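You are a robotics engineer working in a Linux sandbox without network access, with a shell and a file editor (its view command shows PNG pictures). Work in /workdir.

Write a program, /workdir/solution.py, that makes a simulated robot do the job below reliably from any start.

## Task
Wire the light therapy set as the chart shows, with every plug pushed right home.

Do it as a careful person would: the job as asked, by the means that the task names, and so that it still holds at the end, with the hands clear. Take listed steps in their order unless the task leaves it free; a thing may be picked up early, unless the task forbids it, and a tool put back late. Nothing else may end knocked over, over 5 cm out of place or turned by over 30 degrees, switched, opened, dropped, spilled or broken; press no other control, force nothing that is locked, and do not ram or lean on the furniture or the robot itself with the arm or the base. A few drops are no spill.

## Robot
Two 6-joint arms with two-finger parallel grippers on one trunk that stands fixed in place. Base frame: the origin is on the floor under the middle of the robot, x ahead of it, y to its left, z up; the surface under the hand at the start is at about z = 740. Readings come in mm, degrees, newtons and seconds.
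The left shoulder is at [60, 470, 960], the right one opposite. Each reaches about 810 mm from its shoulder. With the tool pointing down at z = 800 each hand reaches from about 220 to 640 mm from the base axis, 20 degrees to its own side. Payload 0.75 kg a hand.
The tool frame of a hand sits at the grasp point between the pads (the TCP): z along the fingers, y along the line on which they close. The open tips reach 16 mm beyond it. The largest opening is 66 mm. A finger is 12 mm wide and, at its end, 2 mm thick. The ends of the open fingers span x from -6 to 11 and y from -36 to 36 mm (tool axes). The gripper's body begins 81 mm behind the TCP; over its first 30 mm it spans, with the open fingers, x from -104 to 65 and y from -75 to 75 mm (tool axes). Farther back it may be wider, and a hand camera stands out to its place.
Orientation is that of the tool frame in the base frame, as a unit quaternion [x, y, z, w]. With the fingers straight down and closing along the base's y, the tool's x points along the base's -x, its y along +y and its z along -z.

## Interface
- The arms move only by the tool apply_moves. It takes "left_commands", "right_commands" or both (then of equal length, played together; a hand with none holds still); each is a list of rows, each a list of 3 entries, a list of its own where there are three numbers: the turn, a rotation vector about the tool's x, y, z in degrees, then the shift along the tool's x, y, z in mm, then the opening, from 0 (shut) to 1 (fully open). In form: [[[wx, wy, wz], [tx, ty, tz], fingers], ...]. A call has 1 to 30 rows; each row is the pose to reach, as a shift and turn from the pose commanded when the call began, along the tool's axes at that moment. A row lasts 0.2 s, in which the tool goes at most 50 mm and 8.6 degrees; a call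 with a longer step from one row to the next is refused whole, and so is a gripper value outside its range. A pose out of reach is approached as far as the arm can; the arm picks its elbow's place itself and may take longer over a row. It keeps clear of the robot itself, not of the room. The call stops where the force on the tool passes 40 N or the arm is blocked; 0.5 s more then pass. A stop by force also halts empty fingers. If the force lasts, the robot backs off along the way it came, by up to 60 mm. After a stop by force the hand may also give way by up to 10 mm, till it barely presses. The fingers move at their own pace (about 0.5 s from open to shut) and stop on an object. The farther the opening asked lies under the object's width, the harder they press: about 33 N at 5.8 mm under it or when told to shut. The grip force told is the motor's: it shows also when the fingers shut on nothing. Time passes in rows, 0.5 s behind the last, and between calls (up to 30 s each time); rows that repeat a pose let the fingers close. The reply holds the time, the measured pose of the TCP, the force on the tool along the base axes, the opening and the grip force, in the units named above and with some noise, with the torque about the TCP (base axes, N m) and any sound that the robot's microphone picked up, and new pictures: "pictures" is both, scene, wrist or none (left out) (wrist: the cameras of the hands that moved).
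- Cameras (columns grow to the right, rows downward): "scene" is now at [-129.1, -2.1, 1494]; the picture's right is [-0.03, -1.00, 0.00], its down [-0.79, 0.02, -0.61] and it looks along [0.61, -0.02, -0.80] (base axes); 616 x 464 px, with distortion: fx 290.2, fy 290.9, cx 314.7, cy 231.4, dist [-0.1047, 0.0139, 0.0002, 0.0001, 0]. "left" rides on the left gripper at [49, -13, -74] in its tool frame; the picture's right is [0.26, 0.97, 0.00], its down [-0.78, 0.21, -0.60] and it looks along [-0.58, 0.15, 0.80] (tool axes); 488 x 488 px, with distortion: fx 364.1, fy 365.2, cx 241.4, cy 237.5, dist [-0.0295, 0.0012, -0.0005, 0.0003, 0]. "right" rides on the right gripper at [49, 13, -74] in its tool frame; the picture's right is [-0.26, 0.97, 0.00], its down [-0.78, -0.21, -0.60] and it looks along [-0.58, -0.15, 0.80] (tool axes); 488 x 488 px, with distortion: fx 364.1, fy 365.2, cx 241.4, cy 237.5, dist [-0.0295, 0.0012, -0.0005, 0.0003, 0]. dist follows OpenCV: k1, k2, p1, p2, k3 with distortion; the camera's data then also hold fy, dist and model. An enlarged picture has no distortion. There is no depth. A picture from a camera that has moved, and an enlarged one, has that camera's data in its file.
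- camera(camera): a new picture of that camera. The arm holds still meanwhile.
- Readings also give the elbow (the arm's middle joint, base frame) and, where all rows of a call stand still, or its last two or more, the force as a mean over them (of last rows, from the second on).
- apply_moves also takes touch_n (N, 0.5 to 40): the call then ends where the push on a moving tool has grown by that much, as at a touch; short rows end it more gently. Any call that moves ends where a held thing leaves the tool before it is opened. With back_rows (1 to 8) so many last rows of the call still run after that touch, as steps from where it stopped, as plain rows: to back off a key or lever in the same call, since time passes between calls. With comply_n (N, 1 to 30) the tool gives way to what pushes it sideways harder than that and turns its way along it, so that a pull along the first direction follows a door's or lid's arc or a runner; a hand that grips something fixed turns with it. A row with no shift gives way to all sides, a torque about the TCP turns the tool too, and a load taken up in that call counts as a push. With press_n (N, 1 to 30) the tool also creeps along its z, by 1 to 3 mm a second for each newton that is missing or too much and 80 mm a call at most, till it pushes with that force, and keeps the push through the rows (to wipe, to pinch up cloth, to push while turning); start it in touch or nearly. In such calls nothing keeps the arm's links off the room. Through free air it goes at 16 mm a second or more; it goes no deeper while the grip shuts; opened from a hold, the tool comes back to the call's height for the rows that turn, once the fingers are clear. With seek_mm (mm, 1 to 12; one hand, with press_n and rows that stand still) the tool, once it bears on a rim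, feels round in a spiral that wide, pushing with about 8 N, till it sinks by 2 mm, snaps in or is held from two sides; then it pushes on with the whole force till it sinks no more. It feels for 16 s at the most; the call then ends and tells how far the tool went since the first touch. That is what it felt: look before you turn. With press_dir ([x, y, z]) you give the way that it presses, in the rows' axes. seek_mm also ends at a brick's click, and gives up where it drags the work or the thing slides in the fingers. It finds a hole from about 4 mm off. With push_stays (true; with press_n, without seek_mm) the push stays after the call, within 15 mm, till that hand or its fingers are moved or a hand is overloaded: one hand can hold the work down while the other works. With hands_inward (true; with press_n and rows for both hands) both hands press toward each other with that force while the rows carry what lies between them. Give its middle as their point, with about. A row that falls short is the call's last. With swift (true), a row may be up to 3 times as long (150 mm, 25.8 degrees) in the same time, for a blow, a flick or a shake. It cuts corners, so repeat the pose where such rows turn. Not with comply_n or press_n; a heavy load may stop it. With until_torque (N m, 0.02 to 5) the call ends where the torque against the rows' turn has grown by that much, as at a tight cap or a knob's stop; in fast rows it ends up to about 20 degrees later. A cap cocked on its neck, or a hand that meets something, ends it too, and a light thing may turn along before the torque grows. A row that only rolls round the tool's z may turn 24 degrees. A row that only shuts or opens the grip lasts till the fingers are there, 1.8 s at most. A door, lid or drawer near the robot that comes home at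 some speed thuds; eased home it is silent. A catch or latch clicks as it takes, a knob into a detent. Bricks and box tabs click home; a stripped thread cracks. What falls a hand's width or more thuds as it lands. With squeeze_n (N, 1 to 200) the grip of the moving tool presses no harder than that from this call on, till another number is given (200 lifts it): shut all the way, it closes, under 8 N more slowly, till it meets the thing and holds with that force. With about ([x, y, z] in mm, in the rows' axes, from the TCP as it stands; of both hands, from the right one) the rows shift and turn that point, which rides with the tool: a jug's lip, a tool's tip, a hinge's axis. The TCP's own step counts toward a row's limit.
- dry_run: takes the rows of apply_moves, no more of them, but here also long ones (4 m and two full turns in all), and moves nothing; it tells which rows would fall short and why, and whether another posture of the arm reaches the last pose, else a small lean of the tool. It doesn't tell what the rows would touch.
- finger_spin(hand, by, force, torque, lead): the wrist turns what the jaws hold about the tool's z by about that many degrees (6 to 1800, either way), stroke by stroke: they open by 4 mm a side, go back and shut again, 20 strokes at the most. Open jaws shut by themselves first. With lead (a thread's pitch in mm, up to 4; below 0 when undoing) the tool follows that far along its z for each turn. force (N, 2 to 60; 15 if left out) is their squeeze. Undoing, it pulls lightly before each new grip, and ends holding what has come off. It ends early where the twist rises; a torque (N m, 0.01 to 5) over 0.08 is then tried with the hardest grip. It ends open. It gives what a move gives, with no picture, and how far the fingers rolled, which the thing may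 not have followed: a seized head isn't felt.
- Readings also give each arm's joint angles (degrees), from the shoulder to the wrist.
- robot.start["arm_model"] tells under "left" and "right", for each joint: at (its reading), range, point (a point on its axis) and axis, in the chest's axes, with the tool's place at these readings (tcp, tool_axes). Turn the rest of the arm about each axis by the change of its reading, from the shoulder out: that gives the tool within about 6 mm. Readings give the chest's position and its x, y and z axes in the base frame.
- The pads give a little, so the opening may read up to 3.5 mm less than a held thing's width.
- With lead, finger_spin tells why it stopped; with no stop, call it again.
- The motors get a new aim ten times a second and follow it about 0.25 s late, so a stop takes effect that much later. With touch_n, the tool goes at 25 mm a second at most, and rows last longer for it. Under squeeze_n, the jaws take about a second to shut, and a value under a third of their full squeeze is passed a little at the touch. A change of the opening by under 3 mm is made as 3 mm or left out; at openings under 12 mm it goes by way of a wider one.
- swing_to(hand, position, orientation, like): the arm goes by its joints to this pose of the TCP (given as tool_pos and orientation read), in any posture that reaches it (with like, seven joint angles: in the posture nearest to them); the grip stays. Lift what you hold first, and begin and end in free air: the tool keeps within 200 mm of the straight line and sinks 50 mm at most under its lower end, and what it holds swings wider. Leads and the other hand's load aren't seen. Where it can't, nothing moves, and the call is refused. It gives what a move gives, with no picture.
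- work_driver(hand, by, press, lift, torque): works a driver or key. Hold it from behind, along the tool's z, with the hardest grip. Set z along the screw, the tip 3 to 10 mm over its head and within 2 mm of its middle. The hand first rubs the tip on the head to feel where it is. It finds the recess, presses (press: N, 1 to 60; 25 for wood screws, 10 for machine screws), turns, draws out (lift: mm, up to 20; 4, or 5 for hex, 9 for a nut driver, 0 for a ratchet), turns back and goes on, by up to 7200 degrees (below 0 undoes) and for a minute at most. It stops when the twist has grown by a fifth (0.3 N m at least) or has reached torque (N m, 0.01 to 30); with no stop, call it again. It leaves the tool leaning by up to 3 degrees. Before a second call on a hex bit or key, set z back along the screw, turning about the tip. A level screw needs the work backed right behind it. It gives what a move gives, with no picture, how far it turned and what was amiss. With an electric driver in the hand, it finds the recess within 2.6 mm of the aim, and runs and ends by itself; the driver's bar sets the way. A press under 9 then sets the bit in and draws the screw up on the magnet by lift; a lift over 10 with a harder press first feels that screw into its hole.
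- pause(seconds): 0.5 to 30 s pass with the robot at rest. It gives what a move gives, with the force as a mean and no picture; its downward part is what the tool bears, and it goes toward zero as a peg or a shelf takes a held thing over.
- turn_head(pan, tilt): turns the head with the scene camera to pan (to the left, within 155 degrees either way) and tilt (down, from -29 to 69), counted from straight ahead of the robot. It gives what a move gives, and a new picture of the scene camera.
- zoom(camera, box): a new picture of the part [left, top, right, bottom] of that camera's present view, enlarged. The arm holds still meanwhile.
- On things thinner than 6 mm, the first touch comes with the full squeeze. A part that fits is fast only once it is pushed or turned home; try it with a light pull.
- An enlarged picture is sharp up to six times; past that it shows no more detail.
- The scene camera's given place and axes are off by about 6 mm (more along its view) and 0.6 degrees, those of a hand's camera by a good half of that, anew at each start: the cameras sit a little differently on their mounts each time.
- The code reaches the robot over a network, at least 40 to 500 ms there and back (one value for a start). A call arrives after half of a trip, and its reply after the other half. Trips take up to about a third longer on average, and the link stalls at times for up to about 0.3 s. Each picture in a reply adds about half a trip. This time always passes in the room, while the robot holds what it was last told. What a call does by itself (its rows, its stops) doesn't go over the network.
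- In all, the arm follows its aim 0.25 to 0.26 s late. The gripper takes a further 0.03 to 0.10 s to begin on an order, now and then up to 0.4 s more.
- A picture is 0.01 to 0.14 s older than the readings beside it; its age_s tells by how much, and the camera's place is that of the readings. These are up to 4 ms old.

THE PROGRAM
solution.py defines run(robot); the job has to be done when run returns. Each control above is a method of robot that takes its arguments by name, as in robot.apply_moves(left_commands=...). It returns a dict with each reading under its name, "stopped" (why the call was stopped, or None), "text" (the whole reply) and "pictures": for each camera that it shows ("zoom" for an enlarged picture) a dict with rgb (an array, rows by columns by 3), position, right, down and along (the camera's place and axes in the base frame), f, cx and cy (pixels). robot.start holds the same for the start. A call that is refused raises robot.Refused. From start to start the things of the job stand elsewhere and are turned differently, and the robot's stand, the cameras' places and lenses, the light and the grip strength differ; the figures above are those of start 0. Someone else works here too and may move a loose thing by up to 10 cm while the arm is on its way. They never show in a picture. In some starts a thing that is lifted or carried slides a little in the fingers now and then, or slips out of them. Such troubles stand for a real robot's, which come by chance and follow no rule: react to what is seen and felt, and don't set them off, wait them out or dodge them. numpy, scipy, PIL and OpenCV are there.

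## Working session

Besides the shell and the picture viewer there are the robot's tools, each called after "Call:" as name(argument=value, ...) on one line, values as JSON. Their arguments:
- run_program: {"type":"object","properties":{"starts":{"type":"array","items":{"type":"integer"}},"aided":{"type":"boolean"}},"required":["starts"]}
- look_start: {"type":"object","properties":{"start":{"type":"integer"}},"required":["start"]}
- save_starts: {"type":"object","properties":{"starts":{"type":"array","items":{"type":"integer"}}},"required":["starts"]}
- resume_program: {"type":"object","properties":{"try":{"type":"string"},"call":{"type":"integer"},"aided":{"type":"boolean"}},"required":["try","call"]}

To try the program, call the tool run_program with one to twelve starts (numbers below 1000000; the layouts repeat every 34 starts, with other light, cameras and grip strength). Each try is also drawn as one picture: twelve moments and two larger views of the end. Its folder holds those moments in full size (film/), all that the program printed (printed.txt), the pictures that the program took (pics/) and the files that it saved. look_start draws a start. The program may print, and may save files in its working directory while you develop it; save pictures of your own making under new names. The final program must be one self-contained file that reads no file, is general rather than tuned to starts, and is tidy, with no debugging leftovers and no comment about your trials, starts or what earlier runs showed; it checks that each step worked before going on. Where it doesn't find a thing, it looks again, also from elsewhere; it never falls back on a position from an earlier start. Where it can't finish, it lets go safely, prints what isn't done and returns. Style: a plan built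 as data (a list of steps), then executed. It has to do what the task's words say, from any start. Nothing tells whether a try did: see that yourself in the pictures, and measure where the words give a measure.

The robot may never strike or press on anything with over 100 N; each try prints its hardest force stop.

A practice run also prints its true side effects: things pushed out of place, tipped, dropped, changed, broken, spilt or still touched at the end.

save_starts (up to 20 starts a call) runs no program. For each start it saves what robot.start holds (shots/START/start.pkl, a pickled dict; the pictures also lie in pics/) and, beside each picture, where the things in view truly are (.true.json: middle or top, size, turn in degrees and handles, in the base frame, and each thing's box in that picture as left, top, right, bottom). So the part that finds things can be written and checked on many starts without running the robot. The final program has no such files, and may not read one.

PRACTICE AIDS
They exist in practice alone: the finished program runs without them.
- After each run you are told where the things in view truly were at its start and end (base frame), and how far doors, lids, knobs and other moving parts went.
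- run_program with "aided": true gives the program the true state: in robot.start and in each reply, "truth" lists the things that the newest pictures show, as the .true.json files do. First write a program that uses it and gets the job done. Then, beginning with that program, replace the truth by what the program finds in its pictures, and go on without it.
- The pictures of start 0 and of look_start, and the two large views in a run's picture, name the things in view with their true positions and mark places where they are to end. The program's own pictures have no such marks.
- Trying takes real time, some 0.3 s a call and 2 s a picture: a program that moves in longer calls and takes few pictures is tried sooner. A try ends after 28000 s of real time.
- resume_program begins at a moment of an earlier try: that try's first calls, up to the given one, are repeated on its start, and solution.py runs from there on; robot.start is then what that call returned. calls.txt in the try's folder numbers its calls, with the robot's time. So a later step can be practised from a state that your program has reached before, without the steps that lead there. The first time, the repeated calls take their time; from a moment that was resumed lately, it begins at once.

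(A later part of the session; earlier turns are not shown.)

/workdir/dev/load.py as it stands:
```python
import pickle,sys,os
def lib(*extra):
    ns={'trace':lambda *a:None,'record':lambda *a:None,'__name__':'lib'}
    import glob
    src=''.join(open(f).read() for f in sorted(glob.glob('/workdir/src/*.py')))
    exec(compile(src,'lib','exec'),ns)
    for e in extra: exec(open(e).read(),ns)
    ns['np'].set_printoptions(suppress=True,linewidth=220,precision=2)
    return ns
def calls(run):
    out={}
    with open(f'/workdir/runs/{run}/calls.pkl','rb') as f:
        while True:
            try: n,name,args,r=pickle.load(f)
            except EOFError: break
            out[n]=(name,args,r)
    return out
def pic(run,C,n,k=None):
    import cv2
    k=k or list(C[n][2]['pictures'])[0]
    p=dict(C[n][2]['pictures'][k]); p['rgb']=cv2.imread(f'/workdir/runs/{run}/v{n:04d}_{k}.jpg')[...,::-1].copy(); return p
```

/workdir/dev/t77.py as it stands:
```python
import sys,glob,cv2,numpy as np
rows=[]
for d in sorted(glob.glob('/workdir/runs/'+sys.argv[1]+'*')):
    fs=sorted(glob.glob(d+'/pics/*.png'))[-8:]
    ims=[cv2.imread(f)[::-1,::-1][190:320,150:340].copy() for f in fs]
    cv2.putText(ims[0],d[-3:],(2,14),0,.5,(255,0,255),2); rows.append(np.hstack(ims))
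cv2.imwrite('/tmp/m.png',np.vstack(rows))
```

View /tmp/m.png

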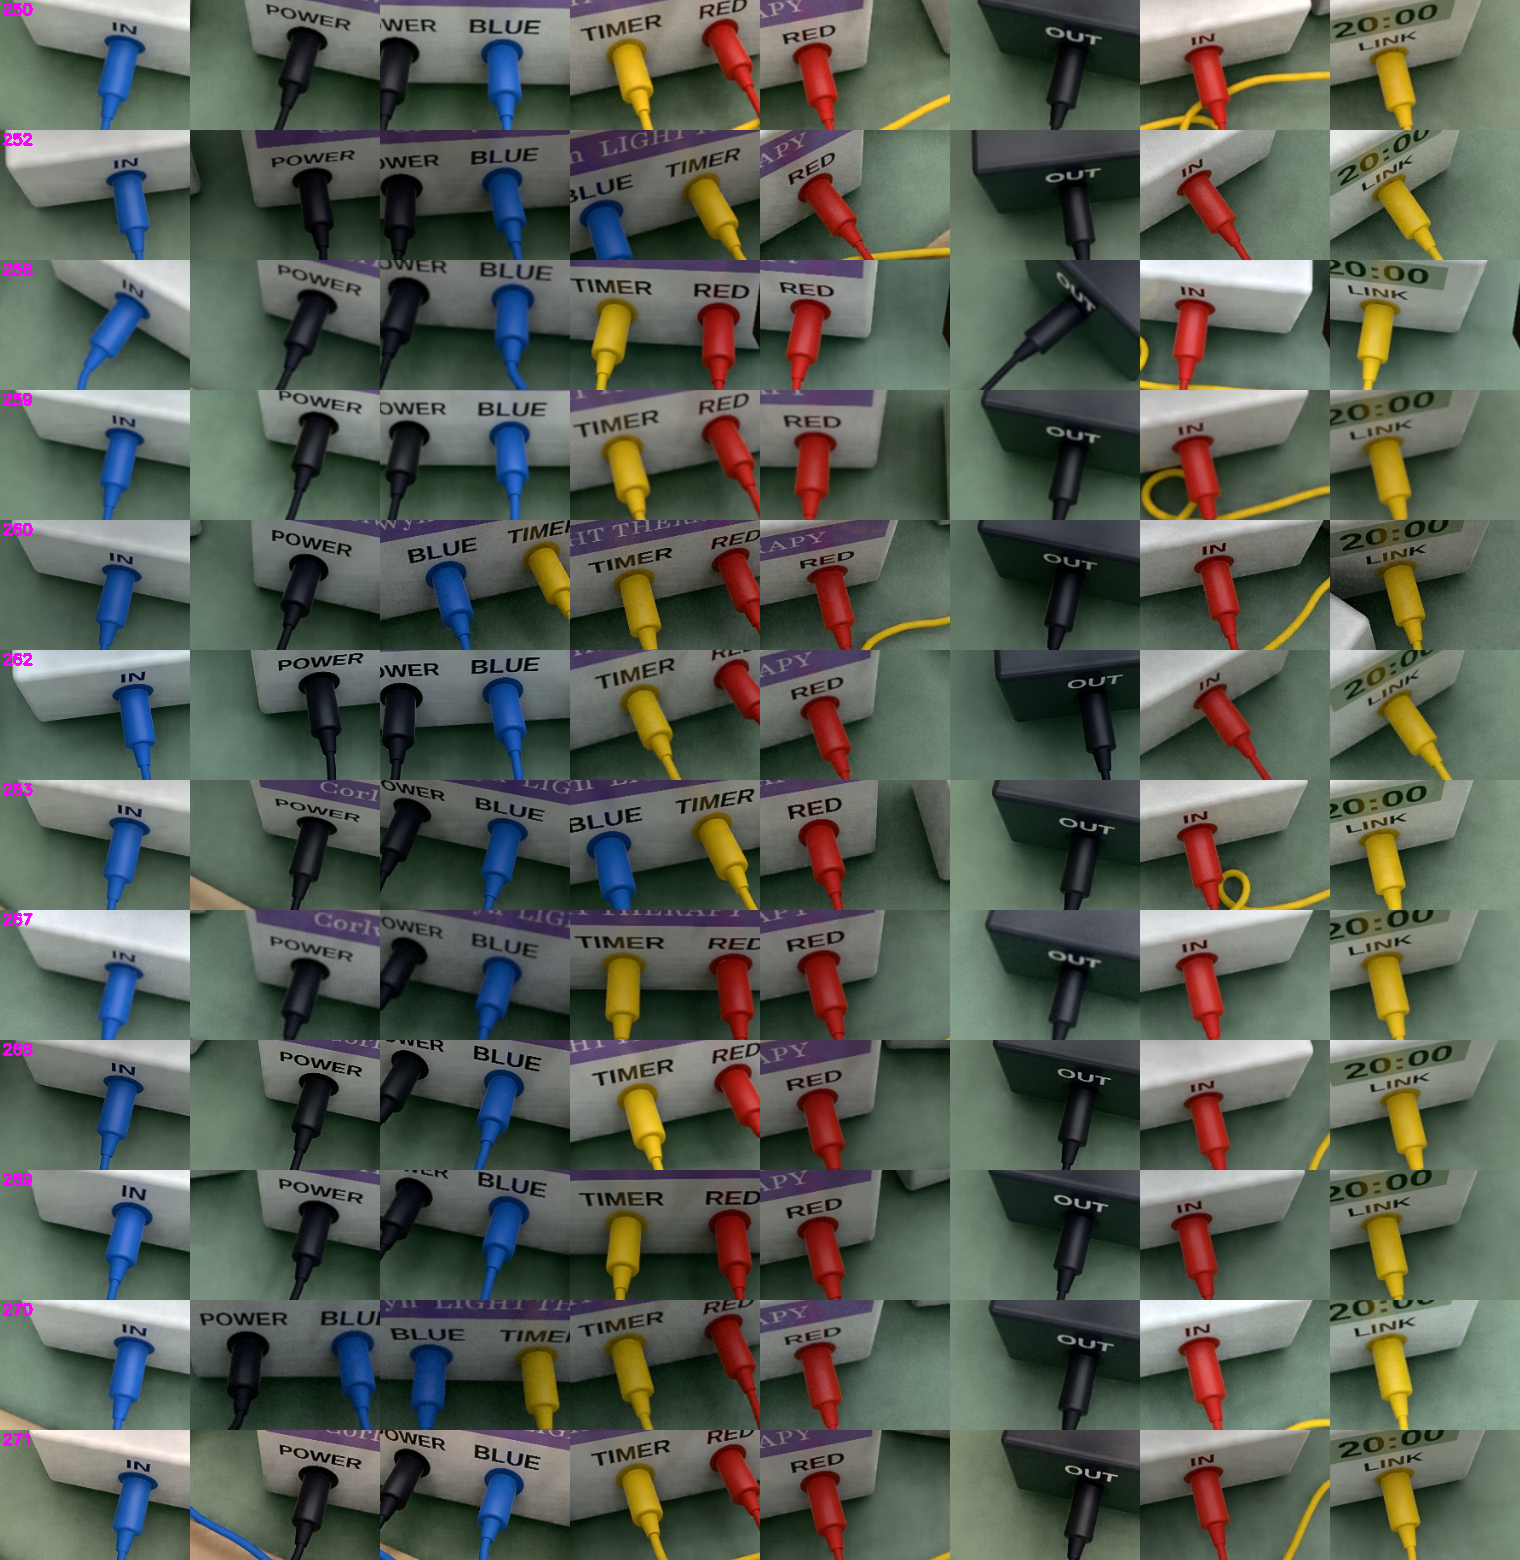

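```bash
cd /workdir; grep -E "STEP|SETBACK|^haul|^ferry|RESULT|survey timer|^way" runs/036_start260/trace.txt | cut -c1-150 | sed -n '1,4p;24,200p' | grep -v "STEP confirm"; cat dev/steps.py
```

```text
STEP survey () 0 0.0
survey timer 1 (array([ 561.36, -402.96,  740.  ]), 6.5, np.float64(0.62))
STEP calibrate () 8 7.9
survey timer 1 (array([ 561.38, -402.93,  740.  ]), 6.5, np.float64(0.62))
way 2.55 right 30 8 [ 500.69 -106.88  747.5 ] -19.86 least 2.5
RESULT controller blue True -0.19 []
STEP connect ('controller', 'yellow', 'near') 318 590.1
survey timer 1 (array([ 546.89, -401.81,  740.  ]), 6.8, np.float64(0.76))
way 1.24 right 20 8 [301.54 -56.77 756.5 ] 90.93 least 1.11
RESULT controller yellow True 0.16 []
STEP connect ('timer', 'yellow', 'near') 374 691.3
survey timer 1 (array([ 546.89, -401.82,  740.  ]), 6.8, np.float64(0.76))
way 1.78 right 15 24 [371.89   1.52 756.5 ] 98.61 least 1.78
RESULT timer yellow True -0.13 []
STEP connect ('red panel', 'red', 'near') 435 798.4
survey timer 1 (array([ 547.67, -401.43,  740.  ]), 6.7, np.float64(0.75))
way inf right 35 -16 [290.54  31.77 756.5 ] -88.29 least 1.83
ferry left [290.54  31.77 756.5 ] -88.29 10 [330.  -20.  756.5] 0.0
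SETBACK a cord holds the red plug back
STEP connect ('red panel', 'red', 'near') 472 856.4
survey timer 1 (array([ 547.66, -401.42,  740.  ]), 6.6, np.float64(0.74))
way 2.08 right 30 -8 [354.88  -6.91 756.5 ] -18.8 least 1.83
haul right [318.43  36.42 751.  ] 50.0 20 [ 74.61 -38.8    0.  ]
SETBACK the blue cord had to be lifted off the red plug first
STEP connect ('red panel', 'red', 'near') 495 897.1
survey timer 1 (array([ 547.67, -401.44,  740.  ]), 6.7, np.float64(0.75))
way 2.0 right 30 -8 [319.58  14.03 756.5 ] 30.04 least 1.83
haul right [344.7   42.11 751.  ] 50.0 20 [ 74.65 -39.14   0.  ]
SETBACK the blue cord had to be lifted off the red plug first
STEP connect ('red panel', 'red', 'near') 518 937.3
survey timer 1 (array([ 547.66, -401.41,  740.  ]), 6.6, np.float64(0.75))
way 2.02 right 30 -8 [357.65  -9.47 756.5 ] -17.9 least 1.83
haul right [362.11  30.37 751.  ] 50.0 20 [ 74.36 -37.17   0.  ]
SETBACK the blue cord can't be taken where it seemed to lie
STEP connect ('red panel', 'red', 'near') 529 955.6
survey timer 1 (array([ 547.68, -401.43,  740.  ]), 6.7, np.float64(0.75))
way 2.03 right 30 -8 [357.81  -9.52 756.5 ] -17.88 least 1.83
haul right [350.79  41.09 751.  ] 40.0 20 [ 66.62 -46.92   0.  ]
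SETBACK the blue cord had to be lifted off the red plug first
STEP connect ('red panel', 'red', 'near') 552 996.5
survey timer 1 (array([ 547.66, -401.4 ,  740.  ]), 6.6, np.float64(0.75))
way 2.03 right 30 -8 [357.69  -9.29 756.5 ] -17.87 least 1.83
haul right [360.04  29.54 751.  ] 50.0 20 [ 74.35 -37.11   0.  ]
SETBACK the blue cord had to be lifted off the red plug first
STEP connect ('red panel', 'red', 'near') 575 1038.7
survey timer 1 (array([ 547.66, -401.41,  740.  ]), 6.6, np.float64(0.75))
way 1.89 right 35 -16 [360.84  15.83 756.5 ] -3.19 least 1.83
haul left [326.8   -6.35 751.  ] -40.0 0 [65.48 57.76  0.  ]
SETBACK the blue cord had to be lifted off the red plug first
STEP connect ('red panel', 'red', 'near') 598 1082.2
survey timer 1 (array([ 547.68, -401.43,  740.  ]), 6.7, np.float64(0.75))
way 1.96 right 30 -8 [326.58  33.16 756.5 ] 23.3 least 1.83
RESULT red panel red True -1.75 []
STEP connect ('controller', 'red', 'near') 665 1212.2
survey timer 1 (array([ 547.63, -401.32,  740.  ]), 6.5, np.float64(0.75))
way inf right 20 0 [ 531.34 -311.09  747.5 ] -87.48 least 0.75
haul right [ 501.32 -244.26  742.  ] 140.0 -20 [-111.34   99.94    0.  ]
SETBACK something lies under the fingers
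STEP connect ('controller', 'red', 'near') 695 1265.2
survey timer 1 (array([ 547.62, -401.29,  740.  ]), 6.5, np.float64(0.75))
way inf right 20 0 [ 531.99 -311.61  747.5 ] -77.19 least 0.75
haul right [ 506.7  -238.33  742.  ] 140.0 -20 [-111.99   98.51    0.  ]
SETBACK the red cord can't be taken where it seemed to lie
STEP connect ('controller', 'red', 'near') 724 1317.9
survey timer 1 (array([ 547.63, -401.3 ,  740.  ]), 6.5, np.float64(0.75))
way inf right 20 0 [ 531.91 -311.47  747.5 ] -77.2 least 0.75
haul right [ 506.68 -238.32  742.  ] 140.0 -20 [-111.91   98.51    0.  ]
SETBACK the red cord can't be taken where it seemed to lie
STEP connect ('controller', 'red', 'near') 753 1370.8
survey timer 1 (array([ 547.64, -401.31,  740.  ]), 6.5, np.float64(0.75))
way inf right 20 0 [ 531.64 -311.5   747.5 ] -77.47 least 0.75
haul right [ 506.73 -238.33  742.  ] 140.0 -20 [-111.64   98.57    0.  ]
SETBACK the red cord can't be taken where it seemed to lie
STEP connect ('controller', 'red', 'near') 782 1423.4
survey timer 1 (array([ 547.62, -401.3 ,  740.  ]), 6.5, np.float64(0.75))
way inf right 20 0 [ 531.86 -311.5   747.5 ] -77.14 least 0.75
haul right [ 483.06 -245.6   751.  ] 130.0 -20 [-111.86   98.5     0.  ]
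STEP connect ('controller', 'red', 'near') 823 1501.0
survey timer 2 (array([ 541.04, -357.02,  740.  ]), -35.7, np.float64(0.8))
way 0.9 right 20 0 [ 463.23 -301.19  756.5 ] -111.12 least 0.75
haul right [ 439.34 -270.2   751.  ] 140.0 0 [63.67 61.88  0.  ]
SETBACK the yellow cord had to be lifted off the red plug first
STEP connect ('controller', 'red', 'near') 847 1554.9
survey timer 1 (array([ 547.36, -351.18,  740.  ]), -50.0, np.float64(0.77))
way 0.75 right 20 0 [ 461.86 -307.5   756.5 ] -110.32 least 0.75
RESULT controller red True -0.31 []
STEP withdraw () 927 1711.1
"""python3 dev/steps.py run [cols] : rectified top views of each survey"""
exec(open('/workdir/dev/dv.py').read())
run=sys.argv[1]; cols=int(sys.argv[2]) if len(sys.argv)>2 else 3; only=[int(a) for a in sys.argv[3:]]
C=calls(run); ns=[n for n in C if C[n][0]=='zoom' and C[n][1]['camera']=='scene']
groups=[]
for n in ns:
    if groups and n==groups[-1][-1]+1 and C[n][1]['box']!=C[groups[-1][0]][1]['box']: groups[-1].append(n)
    else: groups.append([n])
k=1.7
xs,ys=np.arange(620,215,-k),np.arange(460,-460,-k)
grid=np.dstack([*np.meshgrid(xs,ys,indexing='ij'),np.full((len(xs),len(ys)),752.)])
ims=[];last=None
for g in groups[1:]:
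    if only and not any(g[0]>=a and g[0]<=b for a,b in zip(only[::2],only[1::2])): continue
    im=np.zeros(grid.shape,np.float32)
    for n in g[:2]:
        v=View(pic(run,C,n)); px=v.project(grid); s=v.shows(px); im[s]=v.sample(px)[s]
    if last is not None and (abs(cv2.GaussianBlur(im-last,(0,0),1.5)).max(2)>40).mean()<0.002: continue
    last=im
    im=np.ascontiguousarray(im[...,::-1].astype(np.uint8)); cv2.putText(im,str(g[0]),(3,14),0,0.5,(255,0,255),1); ims.append(im)
sheet(ims,cols,len(ys))
```

```bash
cd /workdir; grep -E "STEP|SETBACK|^haul|^ferry|RESULT|^way|^hover|candidate red" runs/036_start252/trace.txt | cut -c1-190 | sed -n '/red panel/,$p' | grep -v "STEP confirm"; cat src/g_plan.py
```

```text
STEP connect ('red panel', 'red', 'near') 456 711.1
  candidate red 1.28 [336.76  42.59 756.5 ] -63.32
  candidate red 1.1 [387.71  32.58 756.5 ] -61.82
  candidate red 0.85 [363.62  65.79 756.5 ] 131.1
way inf right 30 -8 [336.76  42.59 756.5 ] -63.32 least 1.46
ferry left [336.76  42.59 756.5 ] -63.32 10 [330.  -20.  756.5] 0.0
hover [0.95, 0.84, 0.81, 0.95] [0.91, 0.73, 0.79, 0.91] [337.26  39.82 757.56] [ 2.7  -0.8   1.06 -0.01 -0.55 -2.63]
STEP connect ('red panel', 'red', 'near') 489 751.2
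  candidate red 1.28 [332.6  -32.26 756.5 ] -38.7
  candidate red 1.17 [386.19  19.46 756.5 ] -81.57
  candidate red 0.83 [296.65 -11.59 756.5 ] 158.68
  candidate red 0.76 [335.28 147.85 756.5 ] -44.76
way 1.94 right 30 -8 [332.6  -32.26 756.5 ] -38.7 least 1.46
hover [0.96, 0.84, 0.94, 0.96] [0.91, 0.76, 0.9, 0.91] [335.04 -34.73 756.16] [ 3.45 -0.4  -0.34 -0.    0.05  0.18]
RESULT red panel red True -1.78 []
STEP connect ('controller', 'red', 'near') 544 845.0
  candidate red 0.92 [492.27 -53.19 747.5 ] -52.08
  candidate red 1.2 [490.83 -51.01 747.5 ] -54.05
  candidate red 0.81 [469.67 -42.87 756.5 ] -57.76
way inf right 20 8 [490.83 -51.01 747.5 ] -54.05 least 0.99
haul left [437.04   8.25 751.  ] -40.0 20 [-70.83  23.38   0.  ]
STEP connect ('controller', 'red', 'near') 584 907.1
  candidate red 1.18 [486.54 -18.57 747.5 ] -50.06
way inf right 20 8 [486.54 -18.57 747.5 ] -50.06 least 0.99
haul left [417.66  36.4  751.  ] 170.0 0 [-66.54   6.     0.  ]
STEP connect ('controller', 'red', 'near') 623 967.9
  candidate red 0.86 [453.72  28.55 756.5 ] -16.65
  candidate red 1.03 [454.2   28.49 756.5 ] -14.91
  candidate red 0.82 [411.18  34.08 756.5 ] 178.96
way inf right 20 8 [454.2   28.49 756.5 ] -14.91 least 0.99
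ferry left [454.2   28.49 756.5 ] -14.91 30 [390.  -20.  756.5] 0.0
hover [0.79, 0.7, 0.69, 0.79] [0.78, 0.62, 0.67, 0.78] [454.78  28.14 756.5 ] [ 0.64 -0.19  0.   -0.   -0.14 -1.11]
SETBACK the blue cord can't be got hold of
STEP connect ('controller', 'red', 'near') 652 1010.1
  candidate red 0.86 [453.78  28.55 756.5 ] -16.6
  candidate red 1.01 [454.01  28.49 756.5 ] -14.84
  candidate red 0.81 [409.27  34.19 756.5 ] 179.16
way inf right 20 8 [454.01  28.49 756.5 ] -14.84 least 0.99
ferry left [454.01  28.49 756.5 ] -14.84 30 [390.  -20.  756.5] 0.0
hover [0.78, 0.77, 0.2, 0.78] [0.77, 0.75, 0.23, 0.77] [454.92  27.99 756.59] [ 1.01 -0.25  0.08 -0.   -0.13 -1.14]
SETBACK the blue cord can't be got hold of
STEP connect ('controller', 'red', 'near') 681 1049.4
  candidate red 0.87 [453.7   28.56 756.5 ] -16.57
  candidate red 1.06 [454.3   28.48 756.5 ] -14.78
  candidate red 0.85 [411.75  33.88 756.5 ] 179.26
  candidate red 0.75 [398.26  48.29 756.5 ] 1.71
way inf right 20 8 [454.3   28.48 756.5 ] -14.78 least 0.99
ferry left [454.3   28.48 756.5 ] -14.78 30 [390.  -20.  756.5] 0.0
hover [0.79, 0.72, 0.79, 0.79] [0.77, 0.64, 0.78, 0.78] [455.32  27.72 756.5 ] [ 1.19 -0.47  0.   -0.   -0.16 -1.28]
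SETBACK the blue cord can't be got hold of
STEP connect ('controller', 'red', 'near') 710 1088.8
  candidate red 0.87 [453.74  28.54 756.5 ] -16.62
  candidate red 1.03 [454.33  28.7  756.5 ] -14.92
  candidate red 0.86 [411.29  34.22 756.5 ] 179.07
  candidate red 0.78 [400.86  48.54 756.5 ] -0.13
way inf right 20 8 [454.33  28.7  756.5 ] -14.92 least 0.99
ferry left [454.33  28.7  756.5 ] -14.92 30 [390.  -20.  756.5] 0.0
hover [0.79, 0.78, 0.17, 0.79] [0.77, 0.76, 0.18, 0.77] [454.88  28.02 756.46] [ 0.7  -0.52 -0.05 -0.   -0.07 -1.01]
STEP connect ('controller', 'red', 'near') 758 1150.7
  candidate red 1.3 [393.59  -6.61 756.5 ] 1.13
  candidate red 0.8 [407.51  -5.94 756.5 ] 1.79
way 0.99 right 20 8 [393.59  -6.61 756.5 ] 1.13 least 0.99
hover [0.96, 0.85, 0.95, 0.96] [0.92, 0.74, 0.91, 0.92] [394.63  -7.52 757.58] [ 1.01 -0.93  1.08  0.   -0.16  0.85]
RESULT controller red True -0.28 []
STEP withdraw () 831 1279.5


# ---------------------------------------------------------------- choosing grips

GRIP_BACK = 17.0  # from the front of a plug's body to where the fingers hold it
PICK_OPENING, HOVER = 21.0, 65.0
PITCHES, ROLLS = range(5, 41, 5), range(-32, 33, 8)
TWIST = 16.0  # how far a plug is rolled to either side while it is pushed
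CORD_REACH = 390.0

Way = namedtuple("Way", "effort arm pitch roll")


def tips_under(pitch, depth):
    """The tool at a pitch, with the lowest edge of its fingertips so deep under the origin."""
    tilt = math.radians(pitch)
    return hand_frame(pitch).ahead(0, 0, -16 - (6 * abs(math.sin(tilt)) - depth) / math.cos(tilt))


def plug_grip(pitch):
    """The tool in the frame of a lying plug, with the fingertips just clear of what it lies on."""
    return tips_under(pitch, PLUG_RADIUS - 0.7).moved([-GRIP_BACK, 0, 0])


def cord_grip(pitch):
    """The tool in the frame of a lying cord, with the fingertips brushing what it lies on."""
    return tips_under(pitch, CORD_RADIUS + 0.8)


def facing(point, yaw, pitch, roll, distance):
    """The tool pose that has a point in the middle of its camera's picture."""
    return (Pose.level(point, yaw) * hand_frame(pitch, roll)).ahead(*(np.array([0.62, 0, -0.78]) * distance - [49, 0, -74]))


class Planner:
    """Weighs poses of the hands for the arms' reach and for the room round them."""

    def __init__(self, arms, bench):
        self.arms, self.bench = arms, bench

    def clearance(self, tool, opening):
        """The hand's distance from the nearest device, or its body's from the board."""
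        points = tool(np.vstack([PALM, *fingers(opening), *[(f[:4] + f[4:]) / 2 for f in fingers(opening)]]))
        return min(self.bench.room(points), points[:len(PALM), 2].min() - BOARD_TOP)

    def effort(self, arm, tools, opening=PICK_OPENING):
        """How awkward the worst of these poses is; infinite if one of them can't be taken."""
        strain = max(arm.strain(tool) for tool in tools)
        if strain == math.inf:
            return strain
        room = min(self.clearance(tool, opening) for tool in tools)
        return math.inf if room < 3 else strain + (max(10 - room, 0) / 4) ** 2

    def pick_effort(self, arm, tool):
        return self.effort(arm, [tool, tool.ahead(0, 0, -HOVER), tool.moved([0, 0, 50])])

    def insert_effort(self, arm, socket, colour, grip, roll):
        home = rolled(socket, roll)
        tools = [home.ahead(-PIN_LENGTH[colour] - 45) * grip, (home * grip).ahead(0, 0, -45)]
        tools += [rolled(home.ahead(3), twist) * grip for twist in (-0.7 * TWIST, 0.7 * TWIST)]
        return self.effort(arm, tools) + (roll / 25) ** 2

    def vantage(self, arms, point, yaw, pitches, distance):
        """The arm and pose from which a hand's camera most easily faces a point."""
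        stances = [(arm, facing(point, yaw - swing * arm.side, pitch, 0, distance))
                   for pitch in pitches for swing in (0, 15, -15, 30, 45) for arm in arms]
        efforts = [max(self.effort(arm, [tool], FULL_OPENING), 1) for arm, tool in stances]
        if min(efforts) == math.inf:
            raise Setback("no hand's camera can be brought to face the place")
        return stances[int(np.argmin(efforts))]

    def ways_in(self, socket, colour):
        """The ways of holding a plug with which it can be put into a socket, easiest first."""
        ways = []
        for arm, pitch in itertools.product(self.arms, PITCHES):
            effort, roll = min((self.insert_effort(arm, socket, colour, plug_grip(pitch), roll), roll) for roll in ROLLS)
            if effort < math.inf:
                ways.append(Way(effort + ((pitch - 22) / 15) ** 2, arm, pitch, roll))
        return sorted(ways, key=lambda way: way.effort)

    def best_way(self, plug, ways):
        """The easiest of these ways once taking up the plug is counted in."""
        return min((way._replace(effort=way.effort + self.pick_effort(way.arm, plug * plug_grip(way.pitch)))
                    for way in ways), key=lambda way: way.effort)

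    def ferry(self, colour, plugs, ways):
        """The arm, plug, pitch and spot for laying a plug where one of the ways can take it, or None."""
        takes = [(self.pick_effort(arm, plug * plug_grip(pitch)) + ((pitch - 20) / 30) ** 2, arm, plug, pitch)
                 for arm in self.arms for plug in plugs for pitch in range(-30, 51, 10)]
        takes = sorted((take for take in takes if take[0] < math.inf), key=lambda take: take[0])[:8]
        if not takes:
            return None
        anchors = [device.socket(colour).p for device in self.bench.devices.values() if colour in device.entered]
        least, best = math.inf, None
        for cost, place in sorted(self.bench.free_spots(colour), key=lambda pair: pair[0]):
            if cost + ways[0].effort > least or any(norm(place.p - anchor) > CORD_REACH for anchor in anchors):
                continue
            cost += max(self.best_way(place.turned(yaw), ways[:3]).effort for yaw in (-20, 20))
            for effort, arm, plug, pitch in takes:
                total = cost + effort + norm(place.p - plug.p) / 100 + abs(wrap(place.yaw - plug.yaw)) / 60
                if total < least and (total := total + self.pick_effort(arm, place * plug_grip(pitch))) < least:
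                    least, best = total, (arm, plug, pitch, place)
        return best

    def spot_under(self, arm, colour, held):
        """The free spot close under a held plug at which it is most easily laid down, or None."""
        plug = arm.pose() * held
        near = [(cost + norm((place.p - plug.p)[:2]) / 15 + abs(wrap(place.yaw - plug.yaw)) / 30, place)
                for cost, place in self.bench.free_spots(colour) if norm((place.p - plug.p)[:2]) < 70]
        costs = [(cost + self.pick_effort(arm, place * held.inverse()) / 2, place) for cost, place in near]
        cost, place = min(costs, key=lambda pair: pair[0], default=(math.inf, None))
        return place if cost < math.inf else None

    def holds_to_draw(self, colour, plug, socket):
        """Holds (cost, cord pose, shift) for drawing a lead into the open: by the cord behind a
        plug that can't be taken or, failing that, by the cord nearest to the table's edge."""
        for view in self.bench.views:
            for cord, doubt in spot_cords(view, colour, (400, 0), (155, 500), 1.5):
                yield 10 * doubt + 12 + abs(cord.p[0] - 265) / 10, cord, np.array([max(490 - cord.p[0], 60), 0, 0])
                if plug:
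                    x, y, _ = plug.inverse()(cord.p)
                    askew = abs(math.sin(math.radians(cord.yaw - plug.yaw)))
                    end = plug([-60, 0, 0]) + [0, np.clip(socket.p[1] - plug.p[1], -40, 40), 0]
                    shift = np.array([np.clip(end[0], 310, 420), end[1], plug.p[2]]) - plug.p
                    yield 10 * doubt + abs(x + 70) / 25 + abs(y) / 10 + 3 * askew, cord, shift

    def holds_to_uncover(self, colour, plug, close_view):
        """Holds for lifting a cord off another lead's plug: beside the plug, to be laid
        down sideways and toward the cord's own sockets, so that it slackens."""
        devices = [device for device in self.bench.devices.values() if colour in device.sockets]
        sockets = np.mean([device.socket(colour).p for device in devices], axis=0)
        for view in [close_view] + self.bench.views:
            for cord, doubt in spot_cords(view, colour, plug.p, (90, 90), 1.0):
                x, y, _ = plug.inverse()(cord.p)
                under_fingers = cord([(along, aside, 0) for along in range(-10, 11, 2) for aside in range(-14, 15, 2)])
                clutter = max(share_of(other, view, under_fingers) for other in PIN_LENGTH if other not in (colour, "black"))
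                inward, across = unit((sockets - cord.p) * [1, 1, 0]), cord.R[:, 1]
                if clutter < 0.05 and abs(y) > 16:
                    shift = math.copysign(65, across @ inward) * across + 25 * inward
                    yield 10 * doubt + 100 * clutter + math.hypot(x + 15, y) / 12, cord, shift

    def haul(self, colour, holds):
        """The arm, cord pose, pitch and shift for the easiest of these holds."""
        options = []
        for cost, cord, shift in sorted(holds, key=lambda hold: hold[0])[:12]:
            for arm, yaw, pitch, part in itertools.product(self.arms, (0, 180), (0, 20, -20), (1, 0.75, 0.5)):
                tool = cord.turned(yaw) * cord_grip(pitch)
                effort = self.pick_effort(arm, tool) + self.effort(arm, [tool.moved(shift * part + 30 * UP)])
                total = cost + effort + abs(pitch) / 20 + 8 * (1 - part)
                options.append((total, arm, cord.turned(yaw), pitch, shift * part))
        cost, *best = min(options, key=lambda option: option[0], default=(math.inf,))
        if cost == math.inf:
            raise Setback(f"the {colour} cord can't be got hold of")
        return best
```

```bash
cd /workdir; python3 dev/steps.py 036_start260 3 430 930
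```

```text
(no output)
```

View /tmp/m.png

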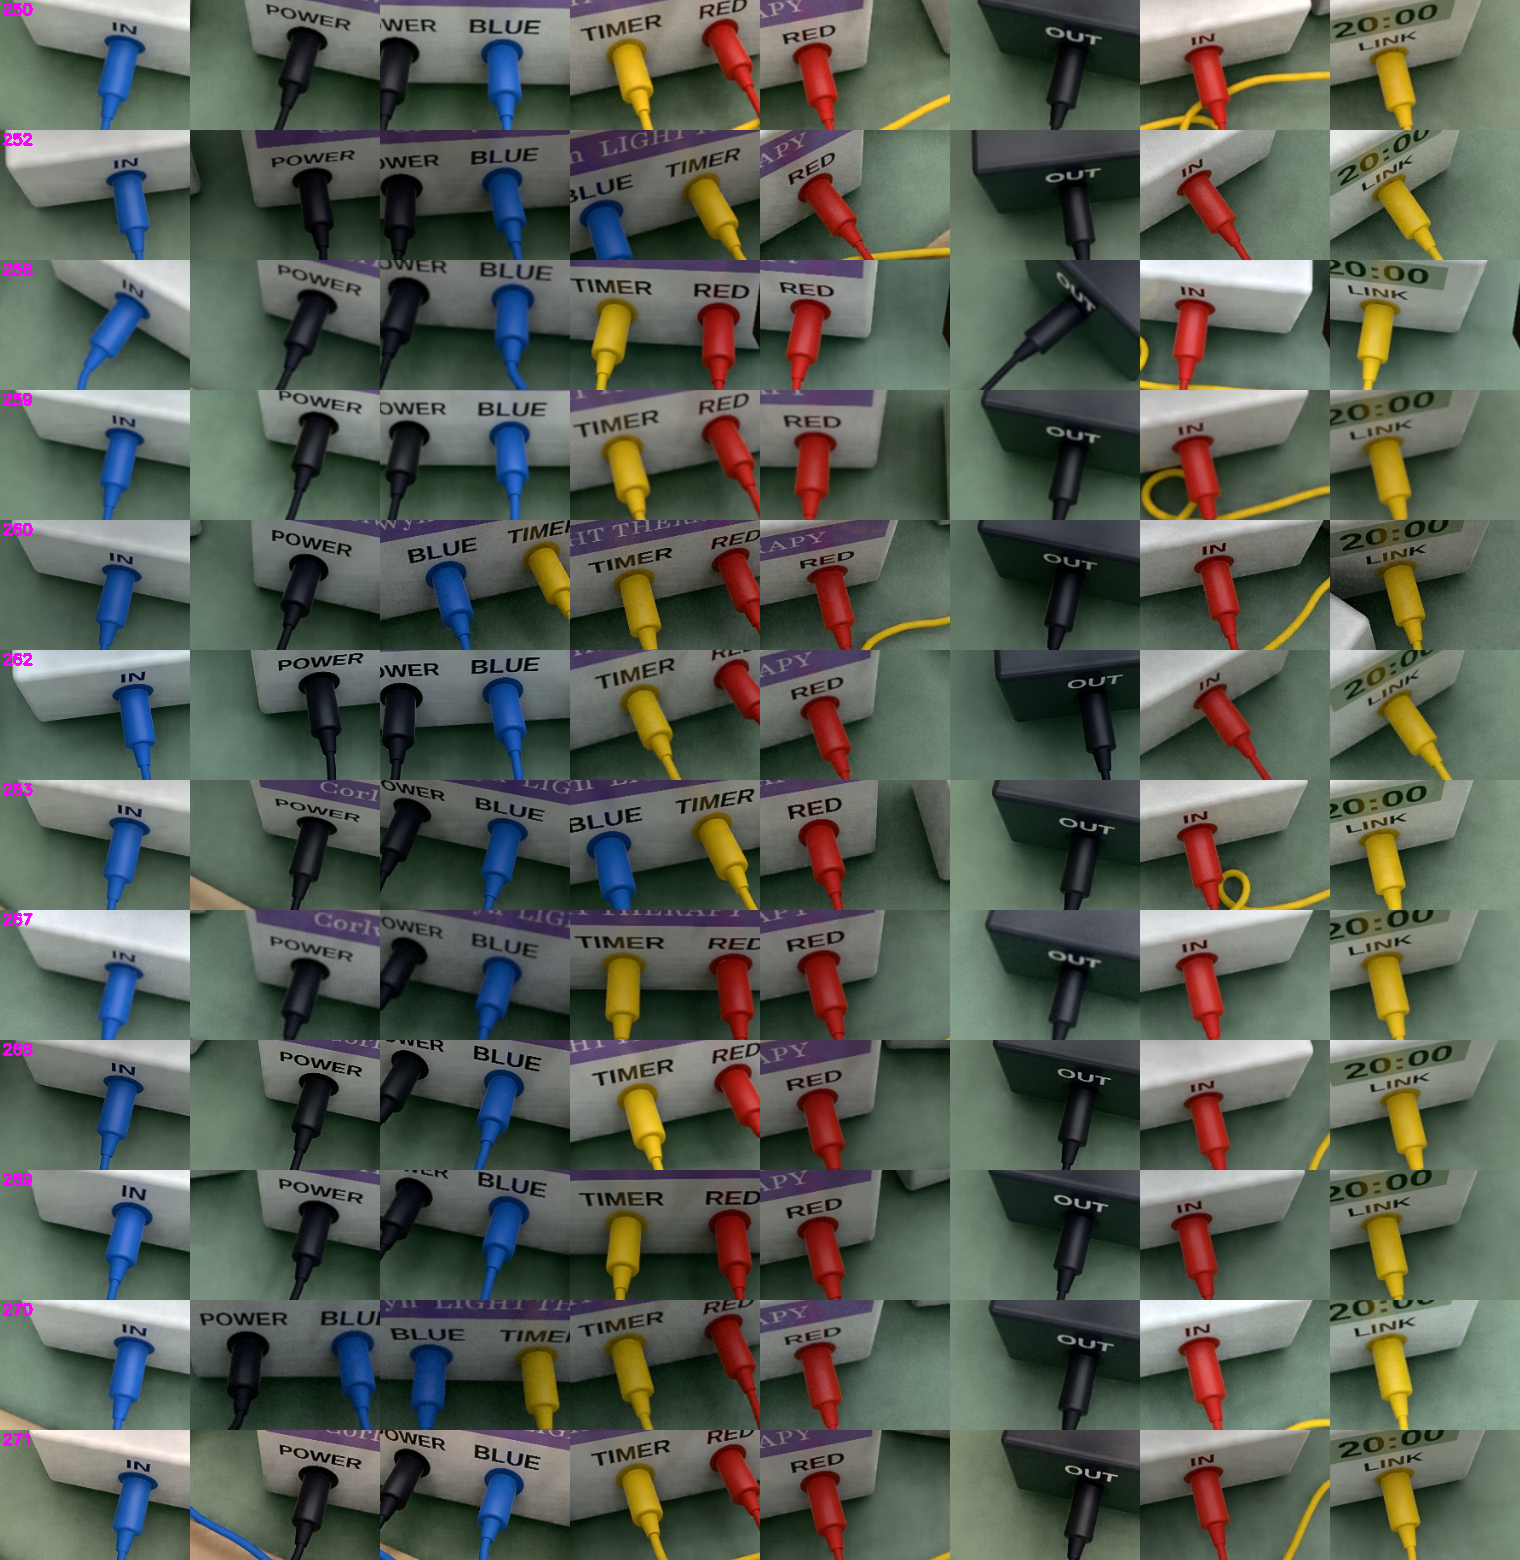

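```bash
cd /workdir; cat dev/dv.py; cat dev/mont.py; ls -lt /tmp/*.png /tmp/*.jpg | head -3
```

```text
import sys,re; sys.path.insert(0,'/workdir/dev')
from load import *
globals().update(lib())
import pickle
class FakeLink:
    def __init__(s,start): s.last=pickle.load(open(f'/workdir/shots/{start}/start.pkl','rb'))
def arms12():
    link=FakeLink(12); A={}
    for l in open('/workdir/dev/cal12.txt'):
        n=l.split()[0]; o,m=[eval(x) for x in re.findall(r'\[.*?\]',l)]
        A[n]=Arm(link,n); A[n].offsets=np.array(o); A[n].mount=np.array(m)
    return A
def getview(run,C,n,arm):
    k=n
    while 'left_tool_pos' not in C[k][2]: k-=1
    arm.link.last=C[k][2]
    return arm.view(pic(run,C,n))
def draw(v,m,scale=1,pts=None):
    im=cv2.resize(v.image[...,::-1].astype(np.uint8),None,fx=scale,fy=scale,interpolation=cv2.INTER_CUBIC)
    for mm in (m if isinstance(m,list) else [m]):
        for p,a in zip(mm.pixels,mm.agree):
            if abs(p).max()<5000: cv2.circle(im,tuple(np.round(((p+.5)*scale-.5)*16).astype(int)),14,(0,255,0) if a>.5 else (255,0,255),-1,cv2.LINE_AA,4)
    for p in (pts if pts is not None else []): cv2.drawMarker(im,tuple(np.round(p*scale).astype(int)),(255,255,0),cv2.MARKER_CROSS,12)
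    return im
def sheet(ims,cols,size=380,out='/workdir/dev/m.png'):
    ims=[cv2.resize(i,(size,int(size*i.shape[0]/i.shape[1])),interpolation=cv2.INTER_AREA) for i in ims]
    H=max(i.shape[0] for i in ims); ims=[cv2.copyMakeBorder(i,0,H-i.shape[0],0,0,0) for i in ims]
    while len(ims)%cols: ims.append(np.zeros_like(ims[0]))
    cv2.imwrite(out,np.vstack([np.hstack(ims[i:i+cols]) for i in range(0,len(ims),cols)]))
import sys,cv2,numpy as np
# usage: mont.py out cols size files...
out=sys.argv[1]; cols=int(sys.argv[2]); size=int(sys.argv[3]); fs=sys.argv[4:]
ims=[]
for f in fs:
    im=cv2.imread(f); s=size/im.shape[1]
    im=cv2.resize(im,None,fx=s,fy=s,interpolation=cv2.INTER_AREA if s<1 else cv2.INTER_CUBIC)
    cv2.putText(im,f.split('/')[-1][:-4],(3,12),0,0.42,(255,0,255),1)
    ims.append(im)
H=max(i.shape[0] for i in ims)
ims=[cv2.copyMakeBorder(i,0,H-i.shape[0],0,size-i.shape[1],0) for i in ims]
while len(ims)%cols: ims.append(np.zeros_like(ims[0]))
cv2.imwrite(out,np.vstack([np.hstack(ims[i:i+cols]) for i in range(0,len(ims),cols)]))
-rw-r--r-- 1 agent agent 3439476 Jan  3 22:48 /tmp/m.png
-rw-r--r-- 1 agent agent  308092 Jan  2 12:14 /tmp/p50_zoom.png
-rw-r--r-- 1 agent agent  345944 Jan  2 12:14 /tmp/p49_right.pngls: cannot access '/tmp/*.jpg': No such file or directory
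```

```bash
cd /workdir; sed -n '/near.) 665/,/near.) 847/p' runs/036_start260/trace.txt | grep -E "^cord|^down|^haul|STEP|#" | cut -c1-160; ls runs/036_start260/v08[0-4]*
```

```text
STEP connect ('controller', 'red', 'near') 665 1212.2
haul right [ 501.32 -244.26  742.  ] 140.0 -20 [-111.34   99.94    0.  ]
cord 22.19 [ 493.36 -245.65  756.29] 140.0
STEP connect ('controller', 'red', 'near') 695 1265.2
haul right [ 506.7  -238.33  742.  ] 140.0 -20 [-111.99   98.51    0.  ]
cord 29.73 [ 491.5  -254.26  756.29] 150.0
STEP connect ('controller', 'red', 'near') 724 1317.9
haul right [ 506.68 -238.32  742.  ] 140.0 -20 [-111.91   98.51    0.  ]
cord 29.75 [ 491.47 -254.26  756.29] 150.0
STEP connect ('controller', 'red', 'near') 753 1370.8
haul right [ 506.73 -238.33  742.  ] 140.0 -20 [-111.64   98.57    0.  ]
cord 29.4 [ 491.72 -253.93  756.29] 150.0
STEP connect ('controller', 'red', 'near') 782 1423.4
haul right [ 483.06 -245.6   751.  ] 130.0 -20 [-111.86   98.5     0.  ]
cord 24.73 [ 481.43 -239.46  756.29] 140.0
down -10.55 [-0.07  2.77  1.32] [-4.2, -2.2, 4.0]
down -1.87 [-0.14  2.66  1.45] [0.7, 1.4, 0.7]
down -1.98 [-0.41  2.18  0.36] [2.4, 3.3, -0.9]
cord width 3.5
cord width 3.5
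STEP connect ('controller', 'red', 'near') 823 1501.0
haul right [ 439.34 -270.2   751.  ] 140.0 0 [63.67 61.88  0.  ]
cord 23.24 [ 449.16 -256.66  764.2 ] 140.0
down -8.82 [1.27 0.66 3.33] [-3.2, -1.8, 5.5]
down -3.33 [1.44 0.71 2.81] [-2.2, -0.6, 6.1]
down -2.81 [1.54 1.11 2.51] [-0.7, 0.3, 5.6]
cord width 3.3
cord width 3.5
STEP connect ('controller', 'red', 'near') 847 1554.9
runs/036_start260/v0800_right.jpg
runs/036_start260/v0802_right.jpg
runs/036_start260/v0804_right.jpg
runs/036_start260/v0806_right.jpg
runs/036_start260/v0808_right.jpg
runs/036_start260/v0811_right.jpg
runs/036_start260/v0826_zoom.jpg
runs/036_start260/v0827_zoom.jpg
runs/036_start260/v0828_zoom.jpg
runs/036_start260/v0830_right.jpg
runs/036_start260/v0832_right.jpg
runs/036_start260/v0835_right.jpg
```

View /workdir/dev/m.png

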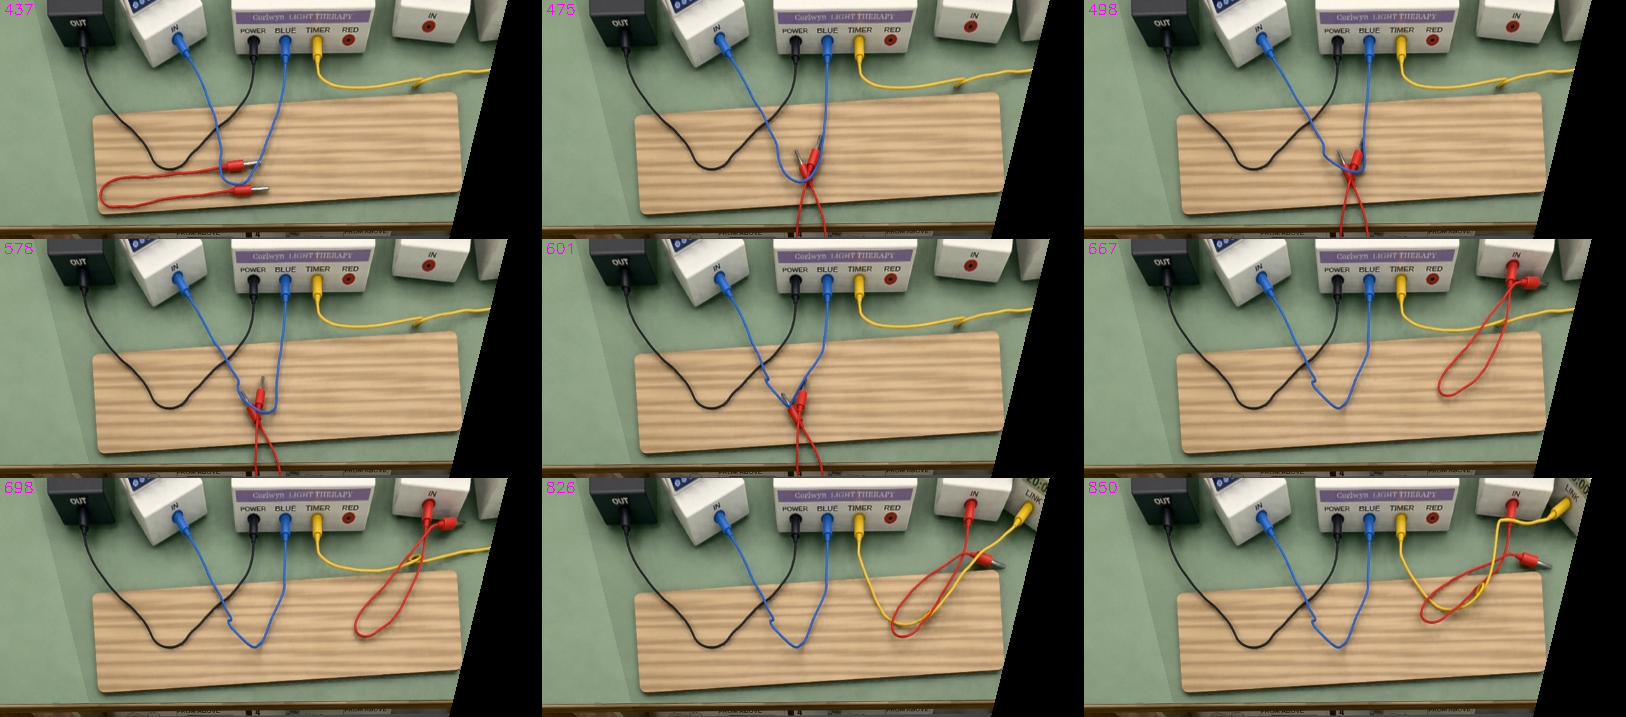

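```bash
cd /workdir; sed -n '/^def tint/,/^def [a-z_]*(.*$/p' src/*.py | head -40; sed -n '120,240p' src/e_things.py
```

```text
def tint(image, colour):
    """How surely (0 to 1) each pixel has this colour."""
    r, g, b = np.moveaxis(image, -1, 0)
    ramps = {
        "red": lambda: [((r - np.maximum(g, b)) / (r + 20), 0.28, 0.45)],
        "blue": lambda: [((b - r) / (b + 20), 0.2, 0.4)],
        "yellow": lambda: [((np.minimum(r, g) - b) / (r + 20), 0.27, 0.4)],
        "wooden": lambda: [(r / (b + 1), 1.12, 1.18)],
        "dark": lambda: [((r + g + b) / 3 + 3 * np.maximum(g - b - 4, 0), 135, 100)],
        "black": lambda: [(image.max(-1) + 1.5 * abs(r - b), 175, 130), ((2 * g + 50) / (r + b + 50), 1.11, 1.06)],
    }[colour]()
    return np.prod([np.clip((x - no) / (yes - no), 0, 1) for x, no, yes in ramps], axis=0, dtype=np.float32)


def plug_model(colour):
    found = []
    for view, (colour, point) in itertools.product(views, device.beacons):
        middles = patches(view, colour, 21 if colour == "dark" else 6.5)
        places = [view.on_level(middle, TABLE + point[2]) for middle in middles]
        places = [p for p in places if on_table(p) and all(other.clearance([p])[0] > 10 for other in others)]
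        for place in places[:12]:
            for yaw in range(-48, 49, 16):
                pose = slide(view, device.model, Pose.level(place, yaw).ahead(*np.negative(point)), 16)
                found.append((Match(view, device.model, settle_on_table(view.camera, pose), ON_TABLE, (8, 5, 3)), view))
    matches = [Match(view, device.model, match.pose, ON_TABLE, (3, 2, 2)) for match, view in
               sorted(found, key=lambda pair: -pair[0].support())[:4]]
    return max(matches, key=Match.support, default=None)


def track_device(views, device):
    """The best fit of a device near where it last stood."""
    guess = Pose.level([*device.pose.p[:2], TABLE], device.pose.yaw)
    starts = [(view, settle_on_table(view.camera, slide(view, device.model, guess, 16))) for view in views]
    return max((Match(view, device.model, start, ON_TABLE, (6, 4, 2, 2)) for view, start in starts), key=Match.support)


def settle_on_table(camera, pose):
    """The level pose on the table that looks the same from this camera."""
    return Pose.level(camera.p + (pose.p - camera.p) * (TABLE - camera.p[2]) / (pose.p[2] - camera.p[2]), pose.yaw)


# Zones (from x, to x, from |y|, to |y|, weight) in which a lead's colour counts for or against a find.
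PLUG_PATTERN = [(-13, 13, 0, 6, 0.75), (-28, -16, 0, 2.2, 0.25), (-13, 13, 10.5, 15, -0.7), (18, 25, 0, 7, -0.3),
                (-28, -20, 6, 11, -0.2)]
CORD_PATTERN = [(-9, 9, 0, 1.6, 1.0), (-9, 9, 4.5, 14, -2.0)]


def spot(view, colour, pattern, middle, extent, z, cell):
    """The level poses at which a pattern fits the patches of one colour, with their scores, best first."""
    points, pixels = view.level_grid(middle, extent, z, cell)
    chart = tint(view.sample(pixels, cv2.GaussianBlur(view.image, (0, 0), 0.7)), colour) * view.open_at(pixels)
    steps = np.arange(-round(30 / cell), round(30 / cell) + 1) * cell
    window, yaws, scores = np.dstack(np.meshgrid(steps, steps, indexing="ij")), np.arange(0, 360, 10), []
    for yaw in yaws:
        x, y = np.moveaxis(window @ turn([0, 0, yaw])[:2, :2], -1, 0)
        zones = [((x > back) & (x < front) & (abs(y) >= near) & (abs(y) < far), weight)
                 for back, front, near, far, weight in pattern]
        scores.append(cv2.filter2D(chart, -1, sum(zone * weight / zone.sum() for zone, weight in zones).astype(np.float32)))
    best, way, found = np.max(scores, axis=0) * on_table(points), np.argmax(scores, axis=0), []
    while best.max() > 0.5 and len(found) < 40:
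        i, j = np.unravel_index(best.argmax(), best.shape)
        found.append((float(best[i, j]), Pose.level(points[i, j], yaws[way[i, j]])))
        cv2.circle(best, (int(j), int(i)), int(14 / cell), 0, -1)
    return found


def share_of(colour, view, points):
    """How much of a patch of points has this colour."""
    return float(tint(view.sample(view.project(points)[None]), colour).mean())


def grounded(view, pose, radius):
    """A round thing seen at this pose, set on the board or on the table, with the doubt as to which it lies on."""
    beside = [(x, side * (radius + y), -radius) for x in (-8, 0, 8) for y in (6, 11) for side in (1, -1)]
    on_board = share_of("wooden", view, pose(beside))
    level = (BOARD_TOP if on_board > 0.5 else TABLE) + radius
    return Pose(pose.R, view.on_level(view.project(pose.p), level)), min(on_board, 1 - on_board)


def spot_plugs(view, colour, middle, extent, cell):
    found = spot(view, colour, PLUG_PATTERN, middle, extent, BOARD_TOP + PLUG_RADIUS, cell)
    return [(score, grounded(view, pose, PLUG_RADIUS)[0].ahead(14)) for score, pose in found[:6]]


def spot_cords(view, colour, middle, extent, cell):
    found = spot(view, colour, CORD_PATTERN, middle, extent, BOARD_TOP, cell)
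    return [grounded(view, pose, CORD_RADIUS) for _, pose in found]


def cord_tint(seen, colour):
    """How surely each pixel shows a cord of this colour, not a sheen on something grey or black."""
    return tint(seen, colour) * (colour == "black" or np.ptp(seen, axis=-1) > 60)


# Zones round a plug (from x, to x, from y, to y, z), with the part of each that a cord must cover to count.
ACROSS = (-27, -5, -3, 4, PLUG_RADIUS + 1), 0.12
ALONGSIDE = [((-28, -6, 8, 14, 0), 0.3), ((-28, -6, -13, -7, 0), 0.3)]
NEARBY = (-60, 15, -24, 25, 0), 0.02


def cord_in_way(view, colour, plug, wary):
    """The colour of another lead's cord that the fingers would take up with a plug, or None. If wary, one that
    lies nearby counts too. A black cord can be told from a shadow only where it lies across the plug."""
    for (back, front, right, left, z), least in [ACROSS] + ALONGSIDE + [NEARBY] * wary:
        seen = view.sample(view.project(plug([[(x, y, z) for x in range(back, front)] for y in range(right, left)])))
        others = [other for other in PIN_LENGTH if other != colour and (other != "black" or z > 0)]
        share, other = max((cord_tint(seen, other).mean(), other) for other in others)
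        if share > least:
            return other
    return None


def cord_over_pin(view, colour, plug, heights=(6,)):
    """Whether another lead's coloured cord crosses a plug's pin at one of these heights above it."""
    patches = [[(x, y, z) for x in range(int(PIN_LENGTH[colour]) + 4) for y in range(-8, 9, 2)] for z in heights]
    seen = view.sample(view.project(plug(patches)))
    return any(cord_tint(seen, other).sum(1).max() > 14 for other in PIN_LENGTH if other not in (colour, "black"))


def match_plug(view, colour, pose, sigma, reach):
    """Fit a plug near a pose, trying its facets in several positions."""
    model = plug_model(colour)
    start = slide(view, model, pose, reach, solid=True)
    rough = Match(view, model, start, sigma, (14, 10, 6, 4), solid=True, prior=pose)
    return max((Match(view, model, rolled(rough.pose, roll), sigma, (4, 3, 2, 2), solid=True, prior=rolled(pose, roll))
                for roll in (-7.5, 0, 7.5)), key=lambda match: match.share(0))
```

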